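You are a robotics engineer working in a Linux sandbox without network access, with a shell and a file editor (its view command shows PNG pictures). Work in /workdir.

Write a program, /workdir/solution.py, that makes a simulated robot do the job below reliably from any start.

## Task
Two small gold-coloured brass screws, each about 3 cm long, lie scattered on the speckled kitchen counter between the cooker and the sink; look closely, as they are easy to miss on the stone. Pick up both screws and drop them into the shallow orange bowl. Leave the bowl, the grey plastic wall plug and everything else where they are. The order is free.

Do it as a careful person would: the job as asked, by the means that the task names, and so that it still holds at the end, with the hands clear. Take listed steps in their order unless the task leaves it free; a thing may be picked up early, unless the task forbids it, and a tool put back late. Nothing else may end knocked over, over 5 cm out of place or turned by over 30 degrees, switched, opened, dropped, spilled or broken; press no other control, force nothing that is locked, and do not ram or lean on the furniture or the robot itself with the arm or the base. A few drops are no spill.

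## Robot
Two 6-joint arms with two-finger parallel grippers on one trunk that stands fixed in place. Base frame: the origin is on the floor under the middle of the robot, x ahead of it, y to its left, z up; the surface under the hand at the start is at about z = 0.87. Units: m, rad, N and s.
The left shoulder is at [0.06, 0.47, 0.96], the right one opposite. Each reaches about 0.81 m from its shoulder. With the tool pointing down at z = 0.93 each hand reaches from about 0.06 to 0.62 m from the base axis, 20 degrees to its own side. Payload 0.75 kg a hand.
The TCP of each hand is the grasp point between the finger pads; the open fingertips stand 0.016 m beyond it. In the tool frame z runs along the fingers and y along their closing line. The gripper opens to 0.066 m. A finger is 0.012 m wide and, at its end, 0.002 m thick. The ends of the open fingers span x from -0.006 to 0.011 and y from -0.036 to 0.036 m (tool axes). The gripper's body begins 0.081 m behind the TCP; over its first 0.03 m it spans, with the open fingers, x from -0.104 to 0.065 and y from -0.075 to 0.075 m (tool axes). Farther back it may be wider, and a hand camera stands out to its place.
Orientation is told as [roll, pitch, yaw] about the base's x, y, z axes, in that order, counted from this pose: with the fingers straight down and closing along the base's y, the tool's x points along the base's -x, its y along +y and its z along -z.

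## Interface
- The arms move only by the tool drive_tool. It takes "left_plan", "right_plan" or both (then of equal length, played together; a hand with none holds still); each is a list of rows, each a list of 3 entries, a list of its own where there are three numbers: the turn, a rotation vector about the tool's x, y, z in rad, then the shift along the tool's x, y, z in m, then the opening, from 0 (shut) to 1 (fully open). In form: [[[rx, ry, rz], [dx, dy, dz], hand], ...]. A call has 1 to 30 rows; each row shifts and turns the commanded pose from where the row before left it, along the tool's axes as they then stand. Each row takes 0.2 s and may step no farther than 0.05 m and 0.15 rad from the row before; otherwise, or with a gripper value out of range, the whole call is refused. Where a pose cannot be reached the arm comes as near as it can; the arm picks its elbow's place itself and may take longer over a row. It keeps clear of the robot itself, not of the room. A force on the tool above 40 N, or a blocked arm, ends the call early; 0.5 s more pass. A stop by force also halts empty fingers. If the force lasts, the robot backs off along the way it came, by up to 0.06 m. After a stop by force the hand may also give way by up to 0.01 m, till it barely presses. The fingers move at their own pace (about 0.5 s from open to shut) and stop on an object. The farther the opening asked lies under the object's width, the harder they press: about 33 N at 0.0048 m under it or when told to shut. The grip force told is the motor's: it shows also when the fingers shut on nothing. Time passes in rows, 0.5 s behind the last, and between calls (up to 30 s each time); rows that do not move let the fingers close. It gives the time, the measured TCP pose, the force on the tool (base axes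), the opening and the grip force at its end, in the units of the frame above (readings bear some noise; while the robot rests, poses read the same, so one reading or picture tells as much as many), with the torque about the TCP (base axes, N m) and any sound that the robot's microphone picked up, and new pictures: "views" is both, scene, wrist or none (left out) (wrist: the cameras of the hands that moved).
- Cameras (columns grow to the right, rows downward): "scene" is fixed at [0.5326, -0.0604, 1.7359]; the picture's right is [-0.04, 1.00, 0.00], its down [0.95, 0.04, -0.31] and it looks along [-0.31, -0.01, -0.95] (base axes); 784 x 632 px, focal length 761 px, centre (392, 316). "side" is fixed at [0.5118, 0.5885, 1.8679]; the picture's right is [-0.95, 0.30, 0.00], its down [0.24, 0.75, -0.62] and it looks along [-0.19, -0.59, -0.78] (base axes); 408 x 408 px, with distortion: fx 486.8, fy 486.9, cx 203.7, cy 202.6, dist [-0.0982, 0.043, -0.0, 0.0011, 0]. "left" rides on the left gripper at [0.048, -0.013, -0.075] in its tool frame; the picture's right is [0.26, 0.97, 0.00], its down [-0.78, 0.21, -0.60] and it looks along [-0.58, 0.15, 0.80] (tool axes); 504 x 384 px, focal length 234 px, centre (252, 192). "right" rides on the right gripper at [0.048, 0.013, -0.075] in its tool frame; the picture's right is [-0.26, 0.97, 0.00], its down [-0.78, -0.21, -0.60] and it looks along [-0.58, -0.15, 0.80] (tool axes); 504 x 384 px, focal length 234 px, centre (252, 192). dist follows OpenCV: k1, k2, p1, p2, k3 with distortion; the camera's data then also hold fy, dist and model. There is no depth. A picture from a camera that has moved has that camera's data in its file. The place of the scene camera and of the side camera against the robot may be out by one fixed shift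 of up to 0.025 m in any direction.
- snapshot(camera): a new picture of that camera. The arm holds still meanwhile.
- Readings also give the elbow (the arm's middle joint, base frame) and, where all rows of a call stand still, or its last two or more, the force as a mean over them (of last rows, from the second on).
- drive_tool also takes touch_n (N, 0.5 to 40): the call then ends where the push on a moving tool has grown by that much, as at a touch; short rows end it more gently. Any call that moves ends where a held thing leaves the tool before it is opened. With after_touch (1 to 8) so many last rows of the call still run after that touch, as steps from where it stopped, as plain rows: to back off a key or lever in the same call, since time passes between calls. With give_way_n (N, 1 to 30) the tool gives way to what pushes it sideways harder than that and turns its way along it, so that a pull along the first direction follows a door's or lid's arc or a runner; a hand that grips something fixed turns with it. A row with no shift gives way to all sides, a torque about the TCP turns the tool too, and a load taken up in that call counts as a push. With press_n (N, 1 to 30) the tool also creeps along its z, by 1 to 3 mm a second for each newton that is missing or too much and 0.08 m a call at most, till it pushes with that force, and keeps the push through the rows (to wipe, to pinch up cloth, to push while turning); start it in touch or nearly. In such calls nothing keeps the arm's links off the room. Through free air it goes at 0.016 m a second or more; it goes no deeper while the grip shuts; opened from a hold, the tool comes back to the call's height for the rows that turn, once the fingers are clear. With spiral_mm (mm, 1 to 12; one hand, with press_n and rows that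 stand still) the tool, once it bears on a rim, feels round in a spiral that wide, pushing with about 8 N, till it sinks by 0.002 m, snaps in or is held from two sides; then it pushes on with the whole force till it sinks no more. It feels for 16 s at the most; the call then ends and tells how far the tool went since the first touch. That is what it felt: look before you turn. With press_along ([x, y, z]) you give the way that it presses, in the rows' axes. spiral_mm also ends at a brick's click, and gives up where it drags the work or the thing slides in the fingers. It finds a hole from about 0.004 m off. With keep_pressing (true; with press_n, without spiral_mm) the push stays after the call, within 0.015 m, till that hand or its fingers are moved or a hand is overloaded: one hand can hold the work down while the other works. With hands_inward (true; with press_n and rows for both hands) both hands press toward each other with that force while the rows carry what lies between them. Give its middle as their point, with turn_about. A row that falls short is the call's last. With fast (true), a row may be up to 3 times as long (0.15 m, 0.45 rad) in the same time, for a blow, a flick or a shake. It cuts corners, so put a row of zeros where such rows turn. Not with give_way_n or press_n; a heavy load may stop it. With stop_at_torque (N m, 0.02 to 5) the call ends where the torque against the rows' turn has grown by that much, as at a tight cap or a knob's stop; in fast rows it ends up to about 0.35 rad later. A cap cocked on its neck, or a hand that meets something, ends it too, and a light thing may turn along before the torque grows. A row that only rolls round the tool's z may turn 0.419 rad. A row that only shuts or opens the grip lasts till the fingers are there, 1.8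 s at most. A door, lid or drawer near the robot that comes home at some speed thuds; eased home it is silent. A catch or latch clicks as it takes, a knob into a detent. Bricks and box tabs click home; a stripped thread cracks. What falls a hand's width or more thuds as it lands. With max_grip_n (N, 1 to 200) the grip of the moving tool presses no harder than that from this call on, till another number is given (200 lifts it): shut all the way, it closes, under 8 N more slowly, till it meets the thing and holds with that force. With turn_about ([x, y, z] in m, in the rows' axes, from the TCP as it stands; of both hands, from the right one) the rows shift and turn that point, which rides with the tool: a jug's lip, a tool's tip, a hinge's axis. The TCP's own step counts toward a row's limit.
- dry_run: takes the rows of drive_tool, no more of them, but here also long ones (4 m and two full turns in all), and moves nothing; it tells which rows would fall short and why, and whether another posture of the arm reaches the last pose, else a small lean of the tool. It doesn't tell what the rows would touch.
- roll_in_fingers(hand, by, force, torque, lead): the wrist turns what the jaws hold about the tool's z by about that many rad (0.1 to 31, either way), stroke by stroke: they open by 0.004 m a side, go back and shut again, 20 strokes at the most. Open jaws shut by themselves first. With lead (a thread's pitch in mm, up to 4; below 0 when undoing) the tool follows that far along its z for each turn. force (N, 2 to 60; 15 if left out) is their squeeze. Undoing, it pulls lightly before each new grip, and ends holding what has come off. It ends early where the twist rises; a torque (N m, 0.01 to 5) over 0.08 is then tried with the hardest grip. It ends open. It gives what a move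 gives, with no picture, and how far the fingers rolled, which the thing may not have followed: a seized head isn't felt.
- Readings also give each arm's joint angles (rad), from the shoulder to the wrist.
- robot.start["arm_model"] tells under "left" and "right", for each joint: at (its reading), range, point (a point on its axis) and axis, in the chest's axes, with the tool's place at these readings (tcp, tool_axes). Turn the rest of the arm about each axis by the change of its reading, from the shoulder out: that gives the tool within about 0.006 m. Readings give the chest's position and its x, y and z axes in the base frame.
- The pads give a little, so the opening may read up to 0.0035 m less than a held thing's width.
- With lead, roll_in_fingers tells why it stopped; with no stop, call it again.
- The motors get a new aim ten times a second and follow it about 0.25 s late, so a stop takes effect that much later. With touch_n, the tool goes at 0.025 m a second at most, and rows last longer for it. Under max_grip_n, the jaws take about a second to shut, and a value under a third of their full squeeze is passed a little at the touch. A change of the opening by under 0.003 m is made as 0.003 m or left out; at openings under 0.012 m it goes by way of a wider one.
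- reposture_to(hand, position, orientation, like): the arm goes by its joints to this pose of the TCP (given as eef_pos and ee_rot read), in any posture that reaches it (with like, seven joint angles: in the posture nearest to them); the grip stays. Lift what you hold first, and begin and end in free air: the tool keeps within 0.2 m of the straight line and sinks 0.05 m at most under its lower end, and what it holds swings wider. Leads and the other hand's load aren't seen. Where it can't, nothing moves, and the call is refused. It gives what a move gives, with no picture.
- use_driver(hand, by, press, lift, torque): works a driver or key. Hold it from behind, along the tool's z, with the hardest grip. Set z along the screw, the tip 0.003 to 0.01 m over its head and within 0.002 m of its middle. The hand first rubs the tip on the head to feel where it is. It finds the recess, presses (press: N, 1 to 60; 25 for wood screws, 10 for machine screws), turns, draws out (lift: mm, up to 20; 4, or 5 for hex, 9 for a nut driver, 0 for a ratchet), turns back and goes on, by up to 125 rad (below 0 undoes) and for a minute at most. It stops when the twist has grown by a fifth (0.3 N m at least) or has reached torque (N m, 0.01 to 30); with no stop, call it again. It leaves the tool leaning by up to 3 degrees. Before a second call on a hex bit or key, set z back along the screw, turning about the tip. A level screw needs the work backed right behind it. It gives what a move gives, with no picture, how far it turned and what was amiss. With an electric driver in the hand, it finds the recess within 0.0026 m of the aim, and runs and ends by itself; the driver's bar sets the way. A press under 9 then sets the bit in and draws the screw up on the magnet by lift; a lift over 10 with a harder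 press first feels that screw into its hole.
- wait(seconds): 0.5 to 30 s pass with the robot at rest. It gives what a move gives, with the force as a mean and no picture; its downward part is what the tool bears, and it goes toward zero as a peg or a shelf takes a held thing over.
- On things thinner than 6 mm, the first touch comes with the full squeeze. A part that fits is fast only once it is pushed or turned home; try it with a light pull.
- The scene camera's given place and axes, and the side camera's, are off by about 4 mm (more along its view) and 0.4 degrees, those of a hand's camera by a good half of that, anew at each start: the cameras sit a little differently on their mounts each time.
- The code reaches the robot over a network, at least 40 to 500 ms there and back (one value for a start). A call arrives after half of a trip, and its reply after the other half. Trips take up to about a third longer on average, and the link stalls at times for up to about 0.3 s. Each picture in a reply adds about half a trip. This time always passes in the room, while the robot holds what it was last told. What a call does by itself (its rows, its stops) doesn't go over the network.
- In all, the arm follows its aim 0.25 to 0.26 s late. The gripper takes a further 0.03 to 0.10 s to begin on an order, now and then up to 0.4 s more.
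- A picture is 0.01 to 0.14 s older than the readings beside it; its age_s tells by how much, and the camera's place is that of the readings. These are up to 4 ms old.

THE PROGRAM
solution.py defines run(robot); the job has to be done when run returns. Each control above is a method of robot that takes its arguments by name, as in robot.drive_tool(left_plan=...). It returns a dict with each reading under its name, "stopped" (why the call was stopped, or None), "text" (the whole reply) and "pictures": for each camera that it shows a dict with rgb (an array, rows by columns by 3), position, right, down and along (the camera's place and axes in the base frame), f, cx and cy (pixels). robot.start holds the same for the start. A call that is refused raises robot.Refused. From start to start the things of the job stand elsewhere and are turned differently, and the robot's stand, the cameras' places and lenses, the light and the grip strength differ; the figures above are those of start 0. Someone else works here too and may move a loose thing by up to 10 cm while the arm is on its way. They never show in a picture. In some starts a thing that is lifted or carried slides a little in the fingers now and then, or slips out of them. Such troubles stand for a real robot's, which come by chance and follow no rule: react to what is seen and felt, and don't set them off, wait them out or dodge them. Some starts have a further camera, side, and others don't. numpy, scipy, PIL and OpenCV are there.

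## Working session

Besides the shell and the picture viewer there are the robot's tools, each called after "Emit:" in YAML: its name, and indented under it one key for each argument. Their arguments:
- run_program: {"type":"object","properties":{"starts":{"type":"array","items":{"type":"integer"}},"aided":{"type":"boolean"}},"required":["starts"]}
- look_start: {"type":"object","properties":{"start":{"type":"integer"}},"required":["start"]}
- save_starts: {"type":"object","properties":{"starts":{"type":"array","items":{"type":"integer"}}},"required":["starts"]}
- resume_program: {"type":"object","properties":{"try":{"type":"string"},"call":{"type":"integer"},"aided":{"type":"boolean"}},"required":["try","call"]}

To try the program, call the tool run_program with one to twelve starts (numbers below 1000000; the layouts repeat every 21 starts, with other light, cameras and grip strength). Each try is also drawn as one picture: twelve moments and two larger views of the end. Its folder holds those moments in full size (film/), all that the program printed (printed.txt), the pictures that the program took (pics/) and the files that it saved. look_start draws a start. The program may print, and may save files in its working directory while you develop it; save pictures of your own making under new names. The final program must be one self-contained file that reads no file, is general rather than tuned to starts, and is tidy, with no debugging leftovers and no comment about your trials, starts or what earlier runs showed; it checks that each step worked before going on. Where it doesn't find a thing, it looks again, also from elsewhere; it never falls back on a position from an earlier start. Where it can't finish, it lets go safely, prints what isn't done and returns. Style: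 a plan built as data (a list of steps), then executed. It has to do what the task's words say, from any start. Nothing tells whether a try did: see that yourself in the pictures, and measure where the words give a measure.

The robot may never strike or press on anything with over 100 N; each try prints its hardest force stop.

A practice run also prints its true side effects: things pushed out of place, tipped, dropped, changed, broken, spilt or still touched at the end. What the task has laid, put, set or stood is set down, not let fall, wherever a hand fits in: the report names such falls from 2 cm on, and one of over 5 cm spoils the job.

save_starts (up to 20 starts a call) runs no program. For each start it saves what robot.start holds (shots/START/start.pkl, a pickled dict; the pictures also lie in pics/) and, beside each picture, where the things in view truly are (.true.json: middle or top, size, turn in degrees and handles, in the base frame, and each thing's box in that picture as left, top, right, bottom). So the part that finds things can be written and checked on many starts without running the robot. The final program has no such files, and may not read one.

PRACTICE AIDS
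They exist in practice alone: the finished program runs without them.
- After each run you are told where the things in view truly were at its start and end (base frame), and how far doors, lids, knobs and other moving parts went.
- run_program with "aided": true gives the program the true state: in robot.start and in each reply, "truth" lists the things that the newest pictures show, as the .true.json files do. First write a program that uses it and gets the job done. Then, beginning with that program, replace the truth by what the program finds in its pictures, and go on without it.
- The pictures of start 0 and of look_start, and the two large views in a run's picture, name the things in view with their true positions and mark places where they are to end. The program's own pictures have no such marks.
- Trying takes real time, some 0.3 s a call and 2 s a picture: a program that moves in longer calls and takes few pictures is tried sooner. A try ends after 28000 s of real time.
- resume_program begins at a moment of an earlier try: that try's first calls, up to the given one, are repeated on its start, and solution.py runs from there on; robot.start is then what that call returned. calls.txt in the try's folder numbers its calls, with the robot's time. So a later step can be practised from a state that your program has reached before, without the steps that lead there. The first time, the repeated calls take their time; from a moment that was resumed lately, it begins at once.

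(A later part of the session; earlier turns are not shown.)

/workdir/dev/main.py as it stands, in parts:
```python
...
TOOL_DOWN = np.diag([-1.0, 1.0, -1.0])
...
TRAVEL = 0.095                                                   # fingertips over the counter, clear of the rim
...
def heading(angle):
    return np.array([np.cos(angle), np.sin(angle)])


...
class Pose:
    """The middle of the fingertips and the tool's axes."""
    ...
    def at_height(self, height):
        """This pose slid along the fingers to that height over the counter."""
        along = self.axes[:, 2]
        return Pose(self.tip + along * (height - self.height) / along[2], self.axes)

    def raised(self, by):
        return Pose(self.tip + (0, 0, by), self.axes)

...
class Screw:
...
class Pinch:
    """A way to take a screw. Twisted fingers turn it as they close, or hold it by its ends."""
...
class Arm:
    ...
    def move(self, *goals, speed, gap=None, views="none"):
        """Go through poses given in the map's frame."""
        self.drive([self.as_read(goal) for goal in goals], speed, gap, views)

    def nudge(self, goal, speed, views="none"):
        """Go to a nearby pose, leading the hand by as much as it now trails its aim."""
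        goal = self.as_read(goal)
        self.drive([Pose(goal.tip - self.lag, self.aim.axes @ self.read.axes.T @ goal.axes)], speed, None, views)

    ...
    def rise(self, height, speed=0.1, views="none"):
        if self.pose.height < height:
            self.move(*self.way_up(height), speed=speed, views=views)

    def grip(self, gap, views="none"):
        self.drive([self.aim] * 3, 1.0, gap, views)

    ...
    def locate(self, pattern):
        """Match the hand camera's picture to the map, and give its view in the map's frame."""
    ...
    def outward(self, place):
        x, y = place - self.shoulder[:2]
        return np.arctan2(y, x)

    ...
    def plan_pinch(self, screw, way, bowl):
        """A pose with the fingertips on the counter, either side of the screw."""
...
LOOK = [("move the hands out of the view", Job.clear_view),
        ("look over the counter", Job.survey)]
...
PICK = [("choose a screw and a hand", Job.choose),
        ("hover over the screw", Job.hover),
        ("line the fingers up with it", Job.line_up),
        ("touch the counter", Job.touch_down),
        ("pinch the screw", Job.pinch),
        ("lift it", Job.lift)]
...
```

Emit:
run_program:
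  starts: [100,101,102,105,108,110]

```text
start 100: the program ran to its end; ended at 233 s after 106 calls; force stops 0; side effects: none; picture: runs/019_start100/film.png
truly, at the start (base frame, m): wood screw middle [0.317, 0.02, 0.873], turned 87.0 degrees; bowl middle [0.484, -0.071, 0.896], turned 105.0 degrees; wood screw middle [0.336, -0.185, 0.873], turned 19.0 degrees; wall plug middle [0.46, -0.228, 0.873], turned -30.0 degrees
truly, at the end (base frame, m): wood screw middle [0.466, -0.086, 0.878], turned -13.0 degrees; bowl middle [0.484, -0.071, 0.896], turned 105.0 degrees; wood screw middle [0.485, -0.081, 0.878], turned -57.0 degrees; wall plug middle [0.46, -0.228, 0.873], turned -30.0 degrees; milk jug middle [0.633, 0.451, 0.94], turned -110.0 degrees; back right burner knob middle [0.264, 0.47, 0.735], turned to 0.0 degrees (shut 0.0, open 160.0); front right burner knob middle [0.264, 0.37, 0.735], turned to 0.0 degrees (shut 0.0, open 160.0); back left burner knob middle [0.264, 0.57, 0.735], turned to 0.0 degrees (shut 0.0, open 160.0)
truly, parts that move: back right burner knob turns from 0 (shut) to 160 (open) degrees: 0 at the start, 0 to 0 on the way, 0 at the end; back left burner knob turns from 0 (shut) to 160 (open) degrees: 0 at the start, 0 to 0 on the way, 0 at the end; front right burner knob turns from 0 (shut) to 160 (open) degrees: 0 at the start, 0 to 0 on the way, 0 at the end; pot cupboard door turns from 0 (shut) to 95 (open) degrees: 0 at the start, 0 to 0 on the way, 0 at the end; left sink cupboard door turns from 0 (shut) to 95 (open) degrees: 0 at the start, 0 to 0 on the way, 0 at the end
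TEST let go at [ 0.399 -0.127  0.968] from bowl 0.101
  that failed: the screw has left the fingers
TEST far arm cost 33.6
  that failed: the bowl is in the fingers' way
TEST far arm cost 5.4
TEST far arm cost 35.2
  that failed: the bowl is in the fingers' way
TEST far arm cost 36.3
  that failed: the fingers did not close on the screw
TEST far arm cost 83.7
Done: both screws are in the bowl.

start 101: the program ran to its end; ended at 127 s after 62 calls; force stops 0; side effects: none; picture: runs/019_start101/film.png
truly, at the start (base frame, m): wood screw middle [0.286, 0.089, 0.873], turned -145.0 degrees; bowl middle [0.41, 0.105, 0.896], turned 63.0 degrees; wood screw middle [0.281, 0.031, 0.873], turned -155.0 degrees; wall plug middle [0.416, -0.16, 0.873], turned -30.0 degrees; front right burner knob middle [0.264, 0.37, 0.735], turned to 0.0 degrees (shut 0.0, open 160.0)
truly, at the end (base frame, m): wood screw middle [0.414, 0.103, 0.878], turned 32.0 degrees; bowl middle [0.41, 0.105, 0.896], turned 63.0 degrees; wood screw middle [0.395, 0.109, 0.878], turned 9.0 degrees; milk jug middle [0.633, 0.451, 0.94], turned -110.0 degrees; back right burner knob middle [0.264, 0.47, 0.735], turned to 0.0 degrees (shut 0.0, open 160.0); wall plug middle [0.416, -0.16, 0.873], turned -30.0 degrees; back left burner knob middle [0.264, 0.57, 0.735], turned to 0.0 degrees (shut 0.0, open 160.0); front right burner knob middle [0.264, 0.37, 0.735], turned to 0.0 degrees (shut 0.0, open 160.0); sponge middle [0.5, -0.46, 0.729]
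truly, parts that move: front right burner knob turns from 0 (shut) to 160 (open) degrees: 0 at the start, 0 to 0 on the way, 0 at the end; back right burner knob turns from 0 (shut) to 160 (open) degrees: 0 at the start, 0 to 0 on the way, 0 at the end; back left burner knob turns from 0 (shut) to 160 (open) degrees: 0 at the start, 0 to 0 on the way, 0 at the end; pot cupboard door turns from 0 (shut) to 95 (open) degrees: 0 at the start, 0 to 0 on the way, 0 at the end
TEST let go at [0.362 0.095 0.967] from bowl 0.037
  that failed: the screw has left the fingers
TEST far arm cost 2.9
Done: both screws are in the bowl.

start 102: the program ran to its end; ended at 203 s after 92 calls; force stops 0; side effects: none; picture: runs/019_start102/film.png
truly, at the start (base frame, m): wood screw middle [0.319, 0.097, 0.873], turned -64.0 degrees; bowl middle [0.549, 0.096, 0.896], turned 14.0 degrees; wood screw middle [0.308, 0.008, 0.873], turned 5.0 degrees; wall plug middle [0.46, -0.069, 0.873], turned -30.0 degrees; front right burner knob middle [0.264, 0.37, 0.735], turned to 0.0 degrees (shut 0.0, open 160.0)
truly, at the end (base frame, m): wood screw middle [0.457, 0.099, 0.878], turned -25.0 degrees; bowl middle [0.475, 0.111, 0.896], turned 16.0 degrees; wood screw middle [0.481, 0.089, 0.878], turned 137.0 degrees; milk jug middle [0.633, 0.451, 0.94], turned -110.0 degrees
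truly, parts that move: front right burner knob turns from 0 (shut) to 160 (open) degrees: 0 at the start, 0 to 0 on the way, 0 at the end; back right burner knob turns from 0 (shut) to 160 (open) degrees: 0 at the start, 0 to 0 on the way, 0 at the end; back left burner knob turns from 0 (shut) to 160 (open) degrees: 0 at the start, 0 to 0 on the way, 0 at the end; pot cupboard door turns from 0 (shut) to 95 (open) degrees: 0 at the start, 0 to 0 on the way, 0 at the end
TEST let go at [0.404 0.061 0.952] from bowl 0.154
  that failed: the screw has left the fingers
TEST far arm cost 11.9
  that failed: the fingers did not close on the screw
TEST far arm cost 10.8
TEST far arm cost 16.6
Done: both screws are in the bowl.

start 105: the program ran to its end; ended at 182 s after 90 calls; force stops 0; side effects: none; picture: runs/019_start105/film.png
truly, at the start (base frame, m): wood screw middle [0.329, -0.055, 0.873], turned -113.0 degrees; bowl middle [0.463, -0.044, 0.896], turned 13.0 degrees; wood screw middle [0.319, -0.104, 0.873], turned -19.0 degrees; wall plug middle [0.46, -0.22, 0.873], turned -30.0 degrees
truly, at the end (base frame, m): wood screw middle [0.479, -0.028, 0.878], turned 20.0 degrees; bowl middle [0.463, -0.044, 0.896], turned 13.0 degrees; wood screw middle [0.453, -0.048, 0.878], turned 128.0 degrees; back right burner knob middle [0.264, 0.47, 0.735], turned to 0.0 degrees (shut 0.0, open 160.0); wall plug middle [0.46, -0.22, 0.873], turned -30.0 degrees; front right burner knob middle [0.264, 0.37, 0.735], turned to 0.0 degrees (shut 0.0, open 160.0)
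truly, parts that move: back right burner knob turns from 0 (shut) to 160 (open) degrees: 0 at the start, 0 to 0 on the way, 0 at the end; back left burner knob turns from 0 (shut) to 160 (open) degrees: 0 at the start, 0 to 0 on the way, 0 at the end; front right burner knob turns from 0 (shut) to 160 (open) degrees: 0 at the start, 0 to 0 on the way, 0 at the end
TEST let go at [ 0.357 -0.074  0.97 ] from bowl 0.105
  that failed: the screw has left the fingers
TEST far arm cost 9.0
TEST far arm cost 2.3
Done: both screws are in the bowl.

start 108: the program ran to its end; ended at 150 s after 76 calls; force stops 0; side effects: none; picture: runs/019_start108/film.png
truly, at the start (base frame, m): wood screw middle [0.348, 0.071, 0.873], turned -7.0 degrees; bowl middle [0.479, -0.034, 0.896], turned 87.0 degrees; wood screw middle [0.34, -0.134, 0.873], turned 139.0 degrees; wall plug middle [0.46, -0.219, 0.873], turned -30.0 degrees
truly, at the end (base frame, m): wood screw middle [0.491, -0.034, 0.878], turned 49.0 degrees; bowl middle [0.479, -0.034, 0.896], turned 87.0 degrees; wood screw middle [0.466, -0.004, 0.878], turned -53.0 degrees; wall plug middle [0.46, -0.219, 0.873], turned -30.0 degrees; front right burner knob middle [0.264, 0.37, 0.735], turned to 0.0 degrees (shut 0.0, open 160.0)
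truly, parts that move: back right burner knob turns from 0 (shut) to 160 (open) degrees: 0 at the start, 0 to 0 on the way, 0 at the end; front right burner knob turns from 0 (shut) to 160 (open) degrees: 0 at the start, 0 to 0 on the way, 0 at the end; back left burner knob turns from 0 (shut) to 160 (open) degrees: 0 at the start, 0 to 0 on the way, 0 at the end; pot cupboard door turns from 0 (shut) to 95 (open) degrees: 0 at the start, 0 to 0 on the way, 0 at the end
TEST let go at [ 0.39  -0.105  0.972] from bowl 0.119
  that failed: the screw has left the fingers
TEST far arm cost 10.4
TEST far arm cost 2.0
Done: both screws are in the bowl.

start 110: the program ran to its end; ended at 161 s after 79 calls; force stops 0; side effects: none; picture: runs/019_start110/film.png
truly, at the start (base frame, m): wood screw middle [0.308, 0.2, 0.873], turned 158.0 degrees; bowl middle [0.578, 0.082, 0.896], turned -168.0 degrees; wood screw middle [0.299, 0.061, 0.873], turned -29.0 degrees; wall plug middle [0.46, -0.01, 0.873], turned -30.0 degrees; milk jug middle [0.633, 0.451, 0.94], turned -110.0 degrees; front right burner knob middle [0.264, 0.37, 0.735], turned to 0.0 degrees (shut 0.0, open 160.0); back right burner knob middle [0.264, 0.47, 0.735], turned to 0.0 degrees (shut 0.0, open 160.0)
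truly, at the end (base frame, m): wood screw middle [0.561, 0.068, 0.878], turned -49.0 degrees; bowl middle [0.578, 0.082, 0.896], turned -168.0 degrees; wood screw middle [0.57, 0.113, 0.878], turned -69.0 degrees; milk jug middle [0.633, 0.451, 0.94], turned -110.0 degrees; back right burner knob middle [0.264, 0.47, 0.735], turned to 0.0 degrees (shut 0.0, open 160.0); front right burner knob middle [0.264, 0.37, 0.735], turned to 0.0 degrees (shut 0.0, open 160.0)
truly, parts that move: front right burner knob turns from 0 (shut) to 160 (open) degrees: 0 at the start, 0 to 0 on the way, 0 at the end; back right burner knob turns from 0 (shut) to 160 (open) degrees: 0 at the start, 0 to 0 on the way, 0 at the end; back left burner knob turns from 0 (shut) to 160 (open) degrees: 0 at the start, 0 to 0 on the way, 0 at the end; pot cupboard door turns from 0 (shut) to 95 (open) degrees: 0 at the start, 0 to 0 on the way, 0 at the end
TEST let go at [0.419 0.092 0.96 ] from bowl 0.168
  that failed: the screw has left the fingers
TEST far arm cost 28.0
TEST far arm cost 26.2
Done: both screws are in the bowl.
```

```bash
cd /workdir && python dev/summ.py 019; grep -n "==" runs/019_start100/dev.txt | head -100 | awk -F: '{printf "%s:%s; ", $1, $2}' | sed 's/    == //g'
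```

```text
019_start100 Fmax 37 regmin (8, 8) cnt 0000111132 w 059,059,059,059,059,,417,059,059,059 drop ['4.4', '0.38'] cost 31.25 bowlmove [0.1 0.  0.1 0.1 0.  0.1 0.1]
    touch [(5, '0.5 -0.6 -0.1 h 1.4 / 1.7'), (5, '-0.8 -0.6 0.0 h 0.4 / 0.0'), (5, '0.3 0.5 0.1 h -0.6 / 0.0'), (7, '-1.7 2.4 0.3 h 5.3 / 6.5'), (4, '0.6 -0.5 0.1 h 2.7 / 2.1')] ['== FAILED the screw has left the fingers', "== FAILED the bowl is in the fingers' way", "== FAILED the bowl is in the fingers' way", '== FAILED the fingers did not close on the screw'] 
019_start101 Fmax 29 regmin (14, 14) cnt 000122 w 059,059,059,061,061 drop ['4.33'] cost 2.66 bowlmove [0.1 0.1 0. ]
    touch [(6, '1.3 0.5 -0.0 h -0.4 / 0.0'), (5, '0.3 -0.6 -0.1 h 0.9 / 1.7'), (5, '-0.2 0.4 0.2 h 2.2 / 1.2')] ['== FAILED the screw has left the fingers'] 
019_start102 Fmax 34 regmin (21, 21) cnt 000011122 w 056,056,,161,056,059,059,056,056,056 drop ['9.19', '9.15'] cost 7.69 bowlmove [ 0.1 75.5  0.1  0.1  0. ]
    touch [(4, '0.6 0.0 0.1 h 2.8 / 0.0'), (4, '-0.3 -0.0 0.1 h 3.1 / 0.4'), (4, '5.2 -3.1 -0.4 h 8.1 / 3.1'), (6, '3.2 -1.2 0.2 h 4.5 / 3.1'), (6, '1.5 3.3 0.3 h 5.7 / 5.2')] ['== FAILED the screw has left the fingers', '== FAILED the fingers did not close on the screw'] 
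019_start105 Fmax 28 regmin (13, 13) cnt 0002132 w 056,056,29,294,294,056,059,059 drop ['2.65', '3.37'] cost 7.63 bowlmove [0.1 0.  0.1 0.1]
    touch [(12, '2.3 -3.9 0.4 h 0.5 / 0.0'), (5, '0.6 1.1 0.4 h 0.2 / 0.0'), (7, '2.8 2.1 -0.1 h 3.0 / 2.8'), (7, '3.1 2.8 -0.3 h 2.0 / 2.3')] ['== FAILED the screw has left the fingers'] {"0.0201 g0.0 None ['heard: thud']"}
019_start108 Fmax 28 regmin (9, 9) cnt 0001122 w 056,059,291,294,294,056,062,062 drop ['2.76', '1.41'] cost 9.62 bowlmove [0. 0. 0. 0.]
    touch [(4, '-1.1 0.8 0.1 h 2.8 / 2.1'), (5, '0.5 1.2 -0.0 h -0.1 / 0.0'), (6, '3.5 1.2 -0.5 h 4.9 / 4.5'), (5, '-0.2 -2.1 -0.2 h -1.4 / 0.0')] ['== FAILED the screw has left the fingers'] {"0.0202 g0.0 None ['heard: thud']"}
019_start110 Fmax 32 regmin (27, 27) cnt 0001112 w 056,056,056,056,056,056,056,056 drop ['20.56', '21.23'] cost 6.38 bowlmove [0.1 0.  0.1 0. ]
    touch [(6, '0.6 -0.0 0.2 h -4.0 / 0.0'), (6, '0.5 -0.8 -0.2 h -3.5 / 0.0'), (6, '2.3 1.9 0.0 h 4.9 / 3.9'), (5, '1.5 -2.0 -0.1 h 4.7 / 4.2')] ['== FAILED the screw has left the fingers'] {"0.0202 g0.0 None ['heard: thud']"}
1:move the hands out of the view; 4:look over the counter; 8:TEST blind; 9:look again with the hand cameras; 35:choose a screw and a hand; 36:hover over the screw; 43:line the fingers up with it; 53:touch the counter; 60:pinch the screw; 62:lift it; 64:lay the screw back on the counter; 68:move the hands out of the view; 71:look over the counter; 75:choose a screw and a hand; 76:hover over the screw; 83:line the fingers up with it; 93:touch the counter; 100:pinch the screw; 102:lift it; 104:TEST let go; 109:FAILED the screw has left the fingers; 110:move the hands out of the view; 112:look over the counter; 116:choose a screw and a hand; 117:TEST far; 118:hover over the screw; 125:line the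 fingers up with it; 134:FAILED the bowl is in the fingers' way; 135:move the hands out of the view; 138:look over the counter; 142:choose a screw and a hand; 143:TEST far; 144:hover over the screw; 151:line the fingers up with it; 161:touch the counter; 168:pinch the screw; 170:lift it; 172:carry it over the bowl; 179:lower it into the bowl; 184:let it go; 191:move the hands out of the view; 193:look over the counter; 197:choose a screw and a hand; 198:TEST far; 199:hover over the screw; 206:line the fingers up with it; 215:FAILED the bowl is in the fingers' way; 216:move the hands out of the view; 219:look over the counter; 223:choose a screw and a hand; 224:TEST far; 225:hover over the screw; 232:line the fingers up with it; 242:touch the counter; 251:pinch the screw; 254:FAILED the fingers did not close on the screw; 255:move the hands out of the view; 258:look over the counter; 262:choose a screw and a hand; 263:TEST far; 264:hover over the screw; 271:line the fingers up with it; 286:touch the counter; 292:pinch the screw; 294:lift it; 296:carry it over the bowl; 304:lower it into the bowl; 309:let it go; 317:move the hands out of the view; 320:look over the counter; 
```

```bash
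cd /workdir && sed -n '110,134p;193,295p' runs/019_start100/dev.txt | cut -c1-190 | grep -v "^    reg\|^    bowl"
```

```text
    == move the hands out of the view
    t88.4 right at [ 0.3031 -0.4682  1.1223] lag [ 3.1  1.7 -7.7] [0.6 1.  0.1] F [0.7, 1.1, -9.1] w 0.0655 g0.1 None []
    == look over the counter
    in bowl []
    bars [([0.4931, -0.1285], 18, 0.225, 0.0), ([0.4535, -0.1285], -17, 0.208, 0.0), ([0.5469, -0.0801], 68, 0.207, 0.0), ([0.5511, -0.0351], -76, 0.153, 0.0), ([0.3043, 0.0334], -1, 0.149, 
    == choose a screw and a hand
    == TEST far
    == hover over the screw
    cost 28.78 0.042 1.57 [-13. -44.  -6.]
    t94.2 left at [ 0.3213 -0.0962  0.9676] lag [2.6 1.  2.6] [-0.1  0.1  0.2] F [-5.4, 26.1, -3.5] w 0.0659 g0.0 None []
    bars [([0.3981, -0.1298], 78, 0.212, 1.0)]
    cost 30.19 0.042 1.57 [-12. -44.  -8.]
    == line the fingers up with it
    t97.0 left at [ 0.3685 -0.1163  0.914 ] lag [-0.6 -0.2  4. ] [-0.2 -0.  -0.1] F [-8.1, 22.5, -0.4] w 0.041 g0.1 None []
    bars [([0.3985, -0.1298], 77, 0.278, 1.0)]
    t98.9 left at [ 0.3846 -0.1224  0.8911] lag [-1.8  0.6  3.1] [-0.   0.2  0.1] F [-11.3, 29.6, 0.2] w 0.041 g0.0 None []
    bars [([0.3986, -0.1291], 78, 0.231, 0.93)]
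    == FAILED the bowl is in the fingers' way
    == look over the counter
    in bowl [([0.456, -0.073], 78, 0.233)]
    bars [([0.4525, -0.1282], -17, 0.221, 0.0), ([0.4941, -0.1283], 20, 0.212, 0.0), ([0.5469, -0.0801], 68, 0.204, 0.0), ([0.551, -0.0345], -75, 0.157, 0.0), ([0.3978, -0.1296], 77, 0.135, 
    == choose a screw and a hand
    == TEST far
    == hover over the screw
    cost 30.4 0.042 1.57 [-13. -44.  -8.]
    t150.6 left at [ 0.3198 -0.0897  0.969 ] lag [0.1 3.1 4. ] [ 0.  -0.2 -0.2] F [-4.6, 24.5, -3.9] w 0.0659 g0.1 None []
    bars [([0.3981, -0.1297], 78, 0.252, 1.0), ([0.4297, -0.0606], 89, 0.055, 0.0)]
    cost 29.83 0.042 1.57 [-12. -44.  -8.]
    == line the fingers up with it
    t153.1 left at [ 0.3691 -0.1131  0.9133] lag [0.1 2.9 3.3] [-0.2 -0.2 -0.1] F [-9.3, 28.2, -2.1] w 0.0421 g0.1 None []
    bars [([0.3987, -0.1291], 78, 0.27, 0.99)]
    t155.1 left at [ 0.3847 -0.1249  0.8909] lag [-1.2  0.6  2.1] [-0.1 -0.4 -0.2] F [-12.4, 32.3, -1.7] w 0.0421 g0.1 None []
    bars [([0.3986, -0.1289], 77, 0.231, 0.98)]
    == FAILED the bowl is in the fingers' way
    == move the hands out of the view
    t157.9 left at [ 0.3206 -0.0971  0.966 ] lag [  2.9  -1.5 -19. ] [ 1.4  0.4 -0.1] F [8.0, -24.3, -0.3] w 0.0421 g0.1 None []
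    t162.2 left at [0.2982 0.4693 1.1271] lag [-1.8 -0.8 -2.9] [-1.5 -0.1 -0. ] F [-11.1, -0.7, -11.7] w 0.0659 g0.0 None []
    == look over the counter
    in bowl [([0.456, -0.073], 78, 0.235)]
    bars [([0.4936, -0.1283], 19, 0.224, 0.0), ([0.452, -0.1281], -18, 0.202, 0.0), ([0.5467, -0.0803], 67, 0.199, 0.0), ([0.551, -0.0349], -76, 0.171, 0.0), ([0.3978, -0.1296], 77, 0.136, 0
    == choose a screw and a hand
    == TEST far
    == hover over the screw
    cost 31.25 0.042 1.57 [-13. -44.  -8.]
    t168.0 left at [ 0.3216 -0.0915  0.9696] lag [1.8 1.2 4.6] [-0.2  0.1  0.2] F [-6.0, 24.7, -4.2] w 0.0659 g0.0 None []
    bars [([0.3979, -0.1301], 78, 0.241, 1.0)]
    cost 27.41 0.042 1.57 [-12. -44.  -8.]
    == line the fingers up with it
    t170.8 left at [ 0.37   -0.1167  0.9137] lag [ 1.1 -0.3  3.7] [-0.3 -0.1  0.1] F [-2.9, 7.4, 1.3] w 0.041 g0.0 None []
    bars [([0.3985, -0.1294], 78, 0.279, 1.0)]
    t172.8 left at [ 0.3863 -0.1222  0.8925] lag [1.7 0.4 4.2] [-0.1 -0.2  0. ] F [-11.6, 30.9, -0.9] w 0.041 g0.0 None []
    bars [([0.3985, -0.1293], 78, 0.236, 1.0)]
    miss 0.7 -0.7 0.7 h 22.3 / 6.5
    == touch the counter
    t174.8 left at [ 0.3976 -0.1297  0.8821] lag [-0.5 -0.4  4.9] [-0.3 -0.2 -0.2] F [-12.4, 34.7, -0.9] w 0.041 g0.0 None []
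    t175.9 left at [ 0.3975 -0.1296  0.8796] lag [-0.6 -0.3  5.3] [-0.1 -0.1 -0.1] F [-10.9, 25.0, 1.5] w 0.041 g0.1 None []
    t176.9 left at [ 0.3975 -0.1297  0.8763] lag [-0.6 -0.4  5. ] [-0.1 -0.1 -0.1] F [-10.5, 26.2, 0.9] w 0.041 g0.0 None []
    t177.9 left at [ 0.3981 -0.1308  0.8754] lag [-0.  -1.6  7.1] [-0.4 -0.5 -0.2] F [6.1, -19.1, 7.9] w 0.041 g0.1 None []
    t178.9 left at [ 0.398  -0.131   0.8753] lag [-0.1 -1.8 10. ] [-0.4 -0.7 -0.3] F [5.3, -19.6, 8.2] w 0.0413 g1.2 None []
    t180.0 left at [ 0.398  -0.131   0.8753] lag [-0.1 -1.8 13. ] [-0.4 -0.7 -0.3] F [-6.0, 9.8, 7.2] w 0.0413 g1.3 None []
    t181.0 left at [ 0.398  -0.131   0.8753] lag [-0.1 -1.8  8. ] [-0.3 -0.7 -0.3] F [-3.1, 3.4, 5.2] w 0.0413 g1.4 None []
    miss -1.7 2.4 0.3 h 5.3 / 6.5
    == pinch the screw
    t183.8 left at [ 0.3983 -0.1298  0.8731] lag [ 0.2 -0.5  5.8] [-0.3 -0.   0.1] F [-3.4, 6.0, 1.9] w 0.0 g12.8 None []
    t185.8 left at [ 0.3966 -0.1313  0.8754] lag [-1.5 -2.   8.1] [-0.4 -0.1 -0. ] F [-6.9, 16.1, -0.6] w 0.0417 g0.1 None []
    == FAILED the fingers did not close on the screw
    == move the hands out of the view
    t188.4 left at [ 0.3183 -0.0983  0.9677] lag [  2.6  -2.3 -17.3] [ 1.3  0.5 -0.2] F [8.2, -28.2, 0.7] w 0.0417 g0.1 None []
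    t192.6 left at [0.2953 0.4721 1.1282] lag [-4.7  2.  -1.8] [-1.3 -0.  -0.1] F [-11.1, -1.5, -11.8] w 0.0659 g0.1 None []
    == look over the counter
    in bowl [([0.456, -0.073], 78, 0.231)]
    bars [([0.4942, -0.1281], 19, 0.222, 0.0), ([0.4558, -0.1292], -15, 0.22, 0.0), ([0.5468, -0.0803], 68, 0.2, 0.0), ([0.4039, -0.1489], -88, 0.153, 1.0), ([0.5512, -0.0354], -77, 0.142, 0
    == choose a screw and a hand
    == TEST far
    == hover over the screw
    cost 1.11 0.022 0.0 [ 92. -16.  -2.]
    t198.7 right at [ 0.3999 -0.177   0.966 ] lag [-1.7 -3.9  1. ] [-0.2  0.4 -0.3] F [-12.4, -9.2, -3.4] w 0.0655 g0.1 None []
    bars [([0.5565, -0.0737], 24, 0.279, 0.01), ([0.404, -0.1492], -87, 0.171, 1.0), ([0.4089, -0.0274], -77, 0.125, 0.0)]
    cost 0.78 0.022 0.0 [ 93. -16.  -2.]
    == line the fingers up with it
    t201.2 right at [ 0.4046 -0.1585  0.9152] lag [ 1.6 -1.1  5.2] [ 0.2 -0.3 -0. ] F [2.9, 0.4, 5.3] w 0.0238 g0.0 None []
    bars [([0.404, -0.1483], -88, 0.205, 1.0), ([0.5199, -0.0938], 24, 0.201, 0.0), ([0.4114, 0.0094], -80, 0.156, 0.0)]
    t203.4 right at [ 0.4052 -0.1502  0.8921] lag [3.4 0.2 5.4] [ 0.3 -0.7 -0.2] F [4.1, 1.9, 6.2] w 0.0207 g0.1 None []
    bars [([0.4039, -0.1479], -88, 0.233, 0.99)]
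    miss 0.2 2.6 0.1 h 22.3 / 2.1
    t205.0 right at [ 0.4032 -0.1497  0.8888] lag [3.2 0.3 6.1] [ 0.4 -0.8 -0. ] F [2.4, 0.6, 4.9] w 0.0207 g0.1 None []
    bars [([0.4039, -0.1479], -88, 0.244, 0.99), ([0.47, -0.1521], 37, 0.051, 1.0)]
    miss 0.5 0.1 0.1 h 19.0 / 2.1
    == touch the counter
    t207.1 right at [ 0.4029 -0.1464  0.8758] lag [ 2.2 -0.9  4.9] [ 0.2 -0.5  0.1] F [-0.3, -1.6, 3.8] w 0.0207 g0.1 None []
    t208.1 right at [ 0.4032 -0.1449  0.8731] lag [2.5 0.6 5.2] [ 0.3 -0.6  0.1] F [2.2, -0.2, 4.6] w 0.0207 g0.0 None []
    t209.1 right at [ 0.4035 -0.1448  0.8727] lag [2.8 0.7 7.8] [ 0.3 -0.7  0. ] F [3.2, 0.5, 13.5] w 0.0211 g1.3 None []
    t210.2 right at [ 0.4033 -0.1448  0.8727] lag [2.6 0.7 2.8] [ 0.3 -0.6 -0.1] F [-1.6, -3.5, 4.2] w 0.0211 g0.0 None []
    miss 0.6 -0.5 0.1 h 2.7 / 2.1
    == pinch the screw
    t212.4 right at [ 0.4021 -0.1445  0.8726] lag [1.4 1.  2.7] [ 0.2 -0.4 -0. ] F [-5.1, -3.8, 1.2] w 0.0059 g18.4 None []
    == lift it
    t214.0 right at [ 0.3994 -0.1506  0.8951] lag [ -2.4  -1.2 -14.9] [-1.1  1.5  0.2] F [-2.5, -0.8, -8.7] w 0.0059 g9.8 None []
```

```bash
cd /workdir && awk '/FAILED the screw has left/{f=1} f' runs/019_start102/dev.txt | cut -c1-190 | grep -v "^    reg\|^    bowl" | head -70
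```

```text
    == FAILED the screw has left the fingers
    == move the hands out of the view
    t74.5 left at [0.4374 0.0786 0.9765] lag [ 0.6  0.7 -8.5] [0.5 0.5 0.4] F [-8.7, 11.3, -7.5] w 0.0007 g0.1 None []
    t78.0 left at [0.3004 0.4685 1.1233] lag [ 0.4 -1.4 -6.7] [-0.7  1.  -0.1] F [2.1, -0.4, -7.9] w 0.0661 g0.1 None []
    == look over the counter
    in bowl []
    bars [([0.4099, 0.0611], -68, 0.179, 0.3), ([0.3198, 0.1088], 27, 0.149, 1.0)]
    == choose a screw and a hand
    == TEST far
    == hover over the screw
    cost 3.65 0.016 0.0 [ 27. -24.   6.]
    t83.8 right at [0.288  0.0767 0.9701] lag [ 0.7 -3.3  5.1] [ 0.3  0.  -0.2] F [-7.0, -26.4, -5.9] w 0.0661 g0.0 None []
    bars [([0.4099, 0.0641], -72, 0.353, 0.57), ([0.3219, 0.1102], 29, 0.318, 1.0), ([0.2577, 0.1465], -89, 0.205, 0.0)]
    cost 3.38 0.016 0.0 [ 29. -24.   4.]
    == line the fingers up with it
    t86.5 right at [0.3071 0.0991 0.914 ] lag [-0.7 -0.2  4. ] [ 0.1 -0.  -0.2] F [-9.8, -25.7, -4.0] w 0.0182 g0.1 None []
    bars [([0.3226, 0.1105], 29, 0.346, 1.0), ([0.2594, 0.143], -90, 0.189, 0.0)]
    t88.7 right at [0.3138 0.1035 0.8914] lag [-1.7 -1.3  3.4] [-0.3 -0.  -0.4] F [-10.5, -24.9, -1.5] w 0.015 g0.0 None []
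    bars [([0.3233, 0.1108], 29, 0.355, 0.95), ([0.2599, 0.1403], -89, 0.176, 0.01)]
    miss -2.3 0.5 0.0 h 21.6 / 3.1
    == touch the counter
    t90.7 right at [0.323  0.1123 0.8788] lag [-1.   0.8  4.2] [-0.2 -0.1  0.1] F [-5.3, -10.2, 2.3] w 0.015 g0.1 None []
    t91.8 right at [0.3235 0.1135 0.8791] lag [-0.4  2.   7.5] [ 0.2 -0.3  0.1] F [-2.1, -3.3, 3.8] w 0.015 g0.1 None []
    t92.9 right at [0.324  0.1148 0.8788] lag [ 0.   3.3 10.1] [ 0.4 -0.4  0.2] F [1.6, 4.8, 5.4] w 0.015 g0.1 None []
    t94.0 right at [0.3239 0.1143 0.8781] lag [-0.1  2.9  4.5] [ 0.3 -0.3  0.1] F [-1.0, -2.2, 1.6] w 0.015 g0.0 None []
    miss 5.2 -3.1 -0.4 h 8.1 / 3.1
    == pinch the screw
    t95.9 right at [0.3242 0.1145 0.8801] lag [0.2 3.  6.4] [ 0.5 -0.5  0.2] F [3.7, 9.2, 6.9] w 0.0 g7.1 None []
    t98.0 right at [0.3241 0.1145 0.8804] lag [0.1 3.  6.7] [ 0.5 -0.4  0.2] F [-3.9, -8.7, -2.4] w 0.0161 g0.1 None []
    == FAILED the fingers did not close on the screw
    == move the hands out of the view
    t100.3 right at [0.2959 0.0907 0.967 ] lag [  2.3   1.7 -18. ] [-1.7  0.5 -0.1] F [8.3, 21.7, 0.4] w 0.0161 g0.1 None []
    t104.6 right at [ 0.2972 -0.4705  1.1278] lag [-2.8 -0.4 -2.2] [ 1.3  0.1 -0.1] F [-10.8, 2.4, -12.4] w 0.0658 g0.1 None []
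    == look over the counter
    in bowl []
    bars [([0.4099, 0.0611], -68, 0.178, 0.29), ([0.3185, 0.1116], 34, 0.128, 1.0)]
    == choose a screw and a hand
    == TEST far
    == hover over the screw
    cost 3.62 0.016 0.0 [ 34. -24.   4.]
    t110.7 right at [0.2966 0.085  0.9692] lag [ 1.5 -2.2  4.2] [ 0.2  0.1 -0.3] F [-9.1, -26.0, -7.2] w 0.0658 g0.1 None []
    bars [([0.4098, 0.0642], -71, 0.31, 1.0), ([0.3204, 0.1133], 34, 0.3, 1.0), ([0.2607, 0.1502], 89, 0.053, 0.0)]
    cost 3.61 0.016 0.0 [ 34. -28.   2.]
    == line the fingers up with it
    t113.5 right at [0.3132 0.1049 0.9157] lag [ 1.4 -0.7  5.7] [ 0.2  0.  -0.4] F [-3.7, -11.4, 0.8] w 0.0178 g0.1 None []
    bars [([0.3214, 0.1138], 34, 0.346, 1.0), ([0.4099, 0.0645], -70, 0.34, 1.0), ([0.2602, 0.1538], -89, 0.121, 0.0)]
    t115.7 right at [0.3167 0.1113 0.8895] lag [-2.1 -1.5  3.3] [-0.   0.3  0.1] F [-9.3, -24.1, -0.1] w 0.015 g0.1 None []
    bars [([0.322, 0.1142], 34, 0.404, 1.0), ([0.4107, 0.0622], -68, 0.263, 0.55), ([0.2598, 0.1397], -89, 0.15, 0.07)]
    miss -4.8 -1.5 -0.9 h 19.6 / 3.1
    t117.3 right at [0.3236 0.1159 0.8886] lag [-1.   0.6  3.9] [0.2 0.1 0.4] F [-10.5, -27.0, -3.2] w 0.015 g0.2 None []
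    bars [([0.4101, 0.0645], -70, 0.381, 0.74), ([0.3216, 0.1139], 34, 0.378, 1.0)]
    miss 2.5 -1.3 0.2 h 18.6 / 3.1
    == touch the counter
    t119.1 right at [0.3288 0.1185 0.878 ] lag [-0.5  0.6  3.8] [ 0.2 -0.   0.1] F [-11.0, -27.7, -2.8] w 0.015 g0.0 None []
    t120.2 right at [0.3288 0.1186 0.8768] lag [-0.5  0.7  5.6] [0.1 0.  0.1] F [-8.1, -18.2, 0.9] w 0.015 g0.0 None []
    t121.3 right at [0.3292 0.1195 0.8757] lag [-0.1  1.7  7.5] [ 0.3 -0.1  0.2] F [-3.0, -7.3, 3.4] w 0.015 g0.1 None []
    t122.4 right at [0.3298 0.121  0.8747] lag [0.5 3.2 9.5] [ 0.6 -0.1  0.3] F [0.2, 4.1, 5.9] w 0.015 g0.0 None []
    t123.5 right at [0.3299 0.1213 0.8744] lag [ 0.7  3.4 12.2] [ 0.7 -0.3  0.3] F [3.5, 14.8, 13.6] w 0.015 g1.1 None []
    t124.6 right at [0.3299 0.121  0.8745] lag [0.7 3.2 7.3] [ 0.7 -0.3  0.3] F [-1.3, -1.4, 4.7] w 0.015 g0.7 None []
    miss 3.2 -1.2 0.2 h 4.5 / 3.1
    == pinch the screw
    t126.5 right at [0.3302 0.1203 0.8744] lag [1.  2.4 7.2] [ 0.5 -0.2  0.1] F [-8.3, -19.6, 0.5] w 0.0056 g20.0 None []
    == lift it
    t128.4 right at [0.3258 0.1149 0.8915] lag [  2.2  -0.2 -18.5] [-1.4  0.5 -0.1] F [11.6, 29.3, -0.9] w 0.0063 g7.5 None []
    == carry it over the bowl
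    drop 9.19 [0.463 0.119 0.905] [ 55. -42.  -0.]
    t132.0 right at [0.4314 0.0753 0.9589] lag [-0.2  0.5 -6.1] [-0.5  0.8 -0.1] F [7.2, 12.2, 3.0] w 0.0059 g8.5 None []
    == lower it into the bowl
    t134.2 right at [0.4554 0.1081 0.923 ] lag [-0.1 -0.5  4. ] [ 0.1  0.1 -0.1] F [-18.2, -25.0, -2.8] w 0.0059 g8.1 None []
    t135.8 right at [0.4629 0.1191 0.9048] lag [-0.1 -0.4  3.7] [ 0.2  0.3 -0.2] F [-20.3, -27.2, -3.2] w 0.0059 g8.1 None []
```

```bash
cd /workdir && cat > dev/scD.py <<'EOF'


# ---- test harness: send the hand out of reach in free air, once empty and once with a screw
_next = next_plan
_state = {"n": 0}
def _oor(job):
    arm = job.arm
    arm.rise(TRAVEL)
    side = np.sign(arm.shoulder[1])
    print("TEST out of reach", arm.side)
    arm.move(Pose(np.array([0.45, 0.1 * side, 1.05]), TOOL_DOWN), Pose(np.array([0.68, -0.05 * side, 1.08]), TOOL_DOWN), speed=0.15)
    print("TEST no failure")
def next_plan(job, failures):
    plan = _next(job, failures)
    if plan[0] is PICK[0]:
        _state["n"] += 1
        if _state["n"] == 1: return PICK[:1] + [("TEST oor", _oor)]
        if _state["n"] == 2: return PICK + [("TEST oor", _oor)]
    return plan
EOF
cat > dev/scA.py <<'EOF'


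# ---- test harness: lay the first screw close to the bowl
_next = next_plan
_state = {"done": False}
def _near(job):
    _state["done"] = True
    rng = np.random.default_rng(int(job.robot.start["pictures"]["scene"]["rgb"].sum()))
    arm = job.arm
    for _ in range(80):
        r = rng.uniform(0.072, 0.095); d = arm.outward(job.bowl) + np.pi + rng.uniform(-1.1, 1.1); rel = rng.uniform(-1.57, 1.57)
        s = Screw(job.bowl + r * heading(d), d + rel, 1)
        pose, cost = arm.plan_pinch(s, Pinch(0.014, 0, 0, 0), job.bowl)
        if cost < 40: break
    print("TEST near", round(r, 3), round(np.degrees(rel)), round(cost, 1))
    pose = pose.raised(0.004)
    arm.rise(TRAVEL); arm.move(pose.at_height(TRAVEL), speed=0.15); arm.locate(job.pattern)
    arm.move(pose.at_height(0.03), speed=0.08); arm.nudge(pose, speed=0.05); arm.grip(0.012)
def next_plan(job, failures):
    plan = _next(job, failures)
    if plan[0] is PICK[0] and not _state["done"]:
        return PICK + [("TEST near", _near)] + LOOK
    return plan
EOF
cat dev/main.py dev/scD.py > solution.py && python -c "import solution" && rm -f dev.txt
```

```text
(no output)
```

Emit:
run_program:
  starts: [100,103]

```text
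start 100: the program ran to its end; ended at 140 s after 70 calls; force stops 0; side effects: none; picture: runs/020_start100/film.png
truly, at the start (base frame, m): wood screw middle [0.317, 0.02, 0.873], turned 87.0 degrees; bowl middle [0.484, -0.071, 0.896], turned 105.0 degrees; wood screw middle [0.336, -0.185, 0.873], turned 19.0 degrees; wall plug middle [0.46, -0.228, 0.873], turned -30.0 degrees
truly, at the end (base frame, m): wood screw middle [0.49, -0.079, 0.878], turned 133.0 degrees; bowl middle [0.484, -0.071, 0.896], turned 105.0 degrees; wood screw middle [0.476, -0.065, 0.878], turned -43.0 degrees; wall plug middle [0.46, -0.228, 0.873], turned -30.0 degrees; milk jug middle [0.633, 0.451, 0.94], turned -110.0 degrees; back right burner knob middle [0.264, 0.47, 0.735], turned to 0.0 degrees (shut 0.0, open 160.0); back left burner knob middle [0.264, 0.57, 0.735], turned to 0.0 degrees (shut 0.0, open 160.0); front right burner knob middle [0.264, 0.37, 0.735], turned to 0.0 degrees (shut 0.0, open 160.0); sponge middle [0.5, -0.46, 0.729]
truly, parts that move: back right burner knob turns from 0 (shut) to 160 (open) degrees: 0 at the start, 0 to 0 on the way, 0 at the end; back left burner knob turns from 0 (shut) to 160 (open) degrees: 0 at the start, 0 to 0 on the way, 0 at the end; front right burner knob turns from 0 (shut) to 160 (open) degrees: 0 at the start, 0 to 0 on the way, 0 at the end; left sink cupboard door turns from 0 (shut) to 95 (open) degrees: 0 at the start, 0 to 0 on the way, 0 at the end; pot cupboard door turns from 0 (shut) to 95 (open) degrees: 0 at the start, 0 to 0 on the way, 0 at the end
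TEST out of reach right
  that failed: the right hand fell short of where it was sent
TEST out of reach right
  that failed: the right hand fell short of where it was sent
  that failed: the right hand fell short of where it was sent
  that failed: the right hand fell short of where it was sent
Done: both screws are in the bowl.

start 103: the program ran to its end; ended at 134 s after 73 calls; force stops 0; side effects: none; picture: runs/020_start103/film.png
truly, at the start (base frame, m): wood screw middle [0.333, 0.208, 0.873], turned -106.0 degrees; bowl middle [0.57, 0.104, 0.896], turned 15.0 degrees; wood screw middle [0.336, 0.171, 0.873], turned 118.0 degrees; front right burner knob middle [0.264, 0.37, 0.735], turned to 0.0 degrees (shut 0.0, open 160.0); milk jug middle [0.633, 0.451, 0.94], turned -110.0 degrees; back right burner knob middle [0.264, 0.47, 0.735], turned to 0.0 degrees (shut 0.0, open 160.0); wall plug middle [0.46, -0.016, 0.873], turned -30.0 degrees
truly, at the end (base frame, m): wood screw middle [0.57, 0.094, 0.878], turned -125.0 degrees; bowl middle [0.57, 0.104, 0.896], turned 15.0 degrees; wood screw middle [0.581, 0.119, 0.878], turned 60.0 degrees; milk jug middle [0.633, 0.451, 0.94], turned -110.0 degrees; back right burner knob middle [0.264, 0.47, 0.735], turned to 0.0 degrees (shut 0.0, open 160.0); front right burner knob middle [0.264, 0.37, 0.735], turned to 0.0 degrees (shut 0.0, open 160.0); back left burner knob middle [0.264, 0.57, 0.735], turned to 0.0 degrees (shut 0.0, open 160.0)
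truly, parts that move: front right burner knob turns from 0 (shut) to 160 (open) degrees: 0 at the start, 0 to 0 on the way, 0 at the end; back right burner knob turns from 0 (shut) to 160 (open) degrees: 0 at the start, 0 to 0 on the way, 0 at the end; back left burner knob turns from 0 (shut) to 160 (open) degrees: 0 at the start, 0 to 0 on the way, 0 at the end; pot cupboard door turns from 0 (shut) to 95 (open) degrees: 0 at the start, 0 to 0 on the way, 0 at the end
TEST out of reach left
  that failed: the left hand fell short of where it was sent
TEST out of reach left
  that failed: the left hand fell short of where it was sent
  that failed: the left hand fell short of where it was sent
  that failed: the left hand fell short of where it was sent
Done: both screws are in the bowl.
```

```bash
cd /workdir && for s in 100 103; do awk '/TEST oor/{f=1;n=0} f{print; n++} n>22{f=0}' runs/020_start$s/dev.txt | cut -c1-420 | grep -v "^    reg\|^    bowl\|^    bars\|in bowl"; echo; done
```

```text
    == TEST oor
    t10.4 right at [ 0.4417 -0.1207  1.0571] lag [-238.3 -170.7  -22.9] [ 0.  -0.1 -0. ] F [-6.7, -6.8, -3.4] w 0.0659 g0.1 None []
    resync [ 0.6  0.2 -7.1]
    == FAILED the right hand fell short of where it was sent
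    == move the hands out of the view
    t14.4 right at [ 0.3034 -0.4708  1.1248] lag [ 3.4 -0.9 -5.2] [-0.1  0.8 -0.1] F [12.5, 0.8, 8.8] w 0.0659 g0.1 None []
    == look over the counter
    == choose a screw and a hand
    == hover over the screw
    cost 0.66 0.022 0.0 [108.   0.   0.]
    t20.7 right at [ 0.3239 -0.1766  0.9596] lag [-1.8 -5.1 -5.4] [-0.8  0.7 -0.1] F [-9.9, -12.2, -4.4] w 0.0659 g0.1 None []
    cost 0.28 0.022 0.0 [109.   0.   0.]
    == line the fingers up with it
    t23.1 right at [ 0.3244 -0.1715  0.9109] lag [-1.5  0.4  0.9] [-0.3  0.3 -0. ] F [1.0, 1.8, 6.5] w 0.0242 g0.1 None []
    == TEST oor
    t35.6 right at [ 0.3215 -0.1784  0.9698] lag [ -1.9  -3.2 -15.2] [-2.1  1.6 -0.2] F [-1.8, -1.9, -8.7] w 0.0059 g9.9 None []
    t40.0 right at [ 0.4366 -0.1054  1.0361] lag [-243.4 -155.4  -43.9] [-1.2  1.5  8.9] F [-7.2, -6.8, -1.4] w 0.0059 g9.8 None []
    resync [ 1.   0.8 -9. ]
    == FAILED the right hand fell short of where it was sent
    == carry it over the bowl
    drop 0.38 [ 0.481 -0.068  0.889] [ 45. -14.   0.]
    t43.1 right at [ 0.4396 -0.1059  1.0264] lag [-27.6 -24.5  61.4] [ -7.   12.1 -32.9] F [2.3, 3.4, 2.1] w 0.0059 g9.1 None []
    resync [  1.3   1.7 -21. ]
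    == FAILED the right hand fell short of where it was sent
    == carry it over the bowl
    drop 0.38 [ 0.481 -0.068  0.889] [ 45. -14.   0.]
    t46.1 right at [ 0.4391 -0.1057  1.0118] lag [-28.2 -24.3  46.8] [ -8.5  13.1 -33.2] F [-9.1, -8.1, -5.7] w 0.0059 g10.1 None []
    resync [-0.1 -0.2 -8.9]
    == FAILED the right hand fell short of where it was sent
    == lay the screw back on the counter
    t52.6 right at [ 0.3263 -0.1717  0.8723] lag [ 0.6 -0.8 -0.7] [-0.2  0.1  0.1] F [2.1, 3.1, 6.3] w 0.0055 g8.0 None []

    == TEST oor
    t7.0 left at [0.4433 0.1198 1.0576] lag [-236.7  169.8  -22.4] [-0.4 -0.5 -0.1] F [-5.9, 5.6, -1.3] w 0.066 g0.1 None []
    resync [ 0.2 -0.3 -2.4]
    == FAILED the left hand fell short of where it was sent
    == move the hands out of the view
    t11.1 left at [0.3049 0.4698 1.125 ] lag [ 4.9 -0.1 -5. ] [0.1 0.9 0.1] F [12.7, -1.5, 8.0] w 0.066 g0.1 None []
    == look over the counter
    == choose a screw and a hand
    == hover over the screw
    cost 0.06 0.022 0.0 [-16.   0.   0.]
    t15.3 left at [0.3373 0.2198 0.9598] lag [-2.5  5.7 -5.2] [0.8 0.8 0. ] F [-11.9, 10.6, -3.1] w 0.066 g0.1 None []
    cost 0.05 0.022 0.0 [-16.   0.   0.]
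    == line the fingers up with it
    t17.7 left at [0.3414 0.2151 0.9102] lag [0.1 1.4 0.2] [0.3 0.2 0.2] F [1.8, 0.2, 5.4] w 0.0321 g0.1 None []
    == TEST oor
    t33.1 left at [0.3369 0.2175 0.9681] lag [ -1.2   2.  -16.9] [1.9 1.8 0.2] F [-2.0, 2.0, -9.5] w 0.006 g9.5 None []
    t35.1 left at [0.44   0.1118 1.0394] lag [-240.   161.8  -40.6] [ 0.3  0.6 -1.6] F [-3.4, 4.7, -0.2] w 0.006 g9.8 None []
    resync [  1.7  -1.1 -18.9]
    == FAILED the left hand fell short of where it was sent
    == carry it over the bowl
    drop 0.66 [0.58  0.118 0.891] [-35. -22.  -0.]
    t38.1 left at [0.4421 0.1129 1.0323] lag [-113.   -22.8   67.3] [ 7.9 20.5 32.2] F [-7.5, 6.4, -3.5] w 0.006 g10.2 None []
    resync [  1.5  -1.6 -20.3]
    == FAILED the left hand fell short of where it was sent
    == carry it over the bowl
    drop 0.65 [0.58  0.118 0.891] [-35. -22.   0.]
    t41.5 left at [0.4438 0.1113 1.0075] lag [-111.3  -24.4   42.5] [10.6 21.8 32.4] F [17.1, -17.5, 3.8] w 0.006 g9.7 None []
    resync [ 0.2 -0.3 -4.7]
    == FAILED the left hand fell short of where it was sent
    == lay the screw back on the counter
    t46.7 left at [0.3412 0.213  0.8731] lag [-0.6 -0.6  0.1] [ 0.2  0.4 -0.3] F [1.7, -2.5, 6.1] w 0.006 g9.1 None []
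    t48.3 left at [0.3416 0.2137 0.8723] lag [-0.3  0.1 -0.7] [0.3 0.2 0.3] F [1.4, -1.4, 6.2] w 0.0159 g0.0 None []
    == move the hands out of the view
```

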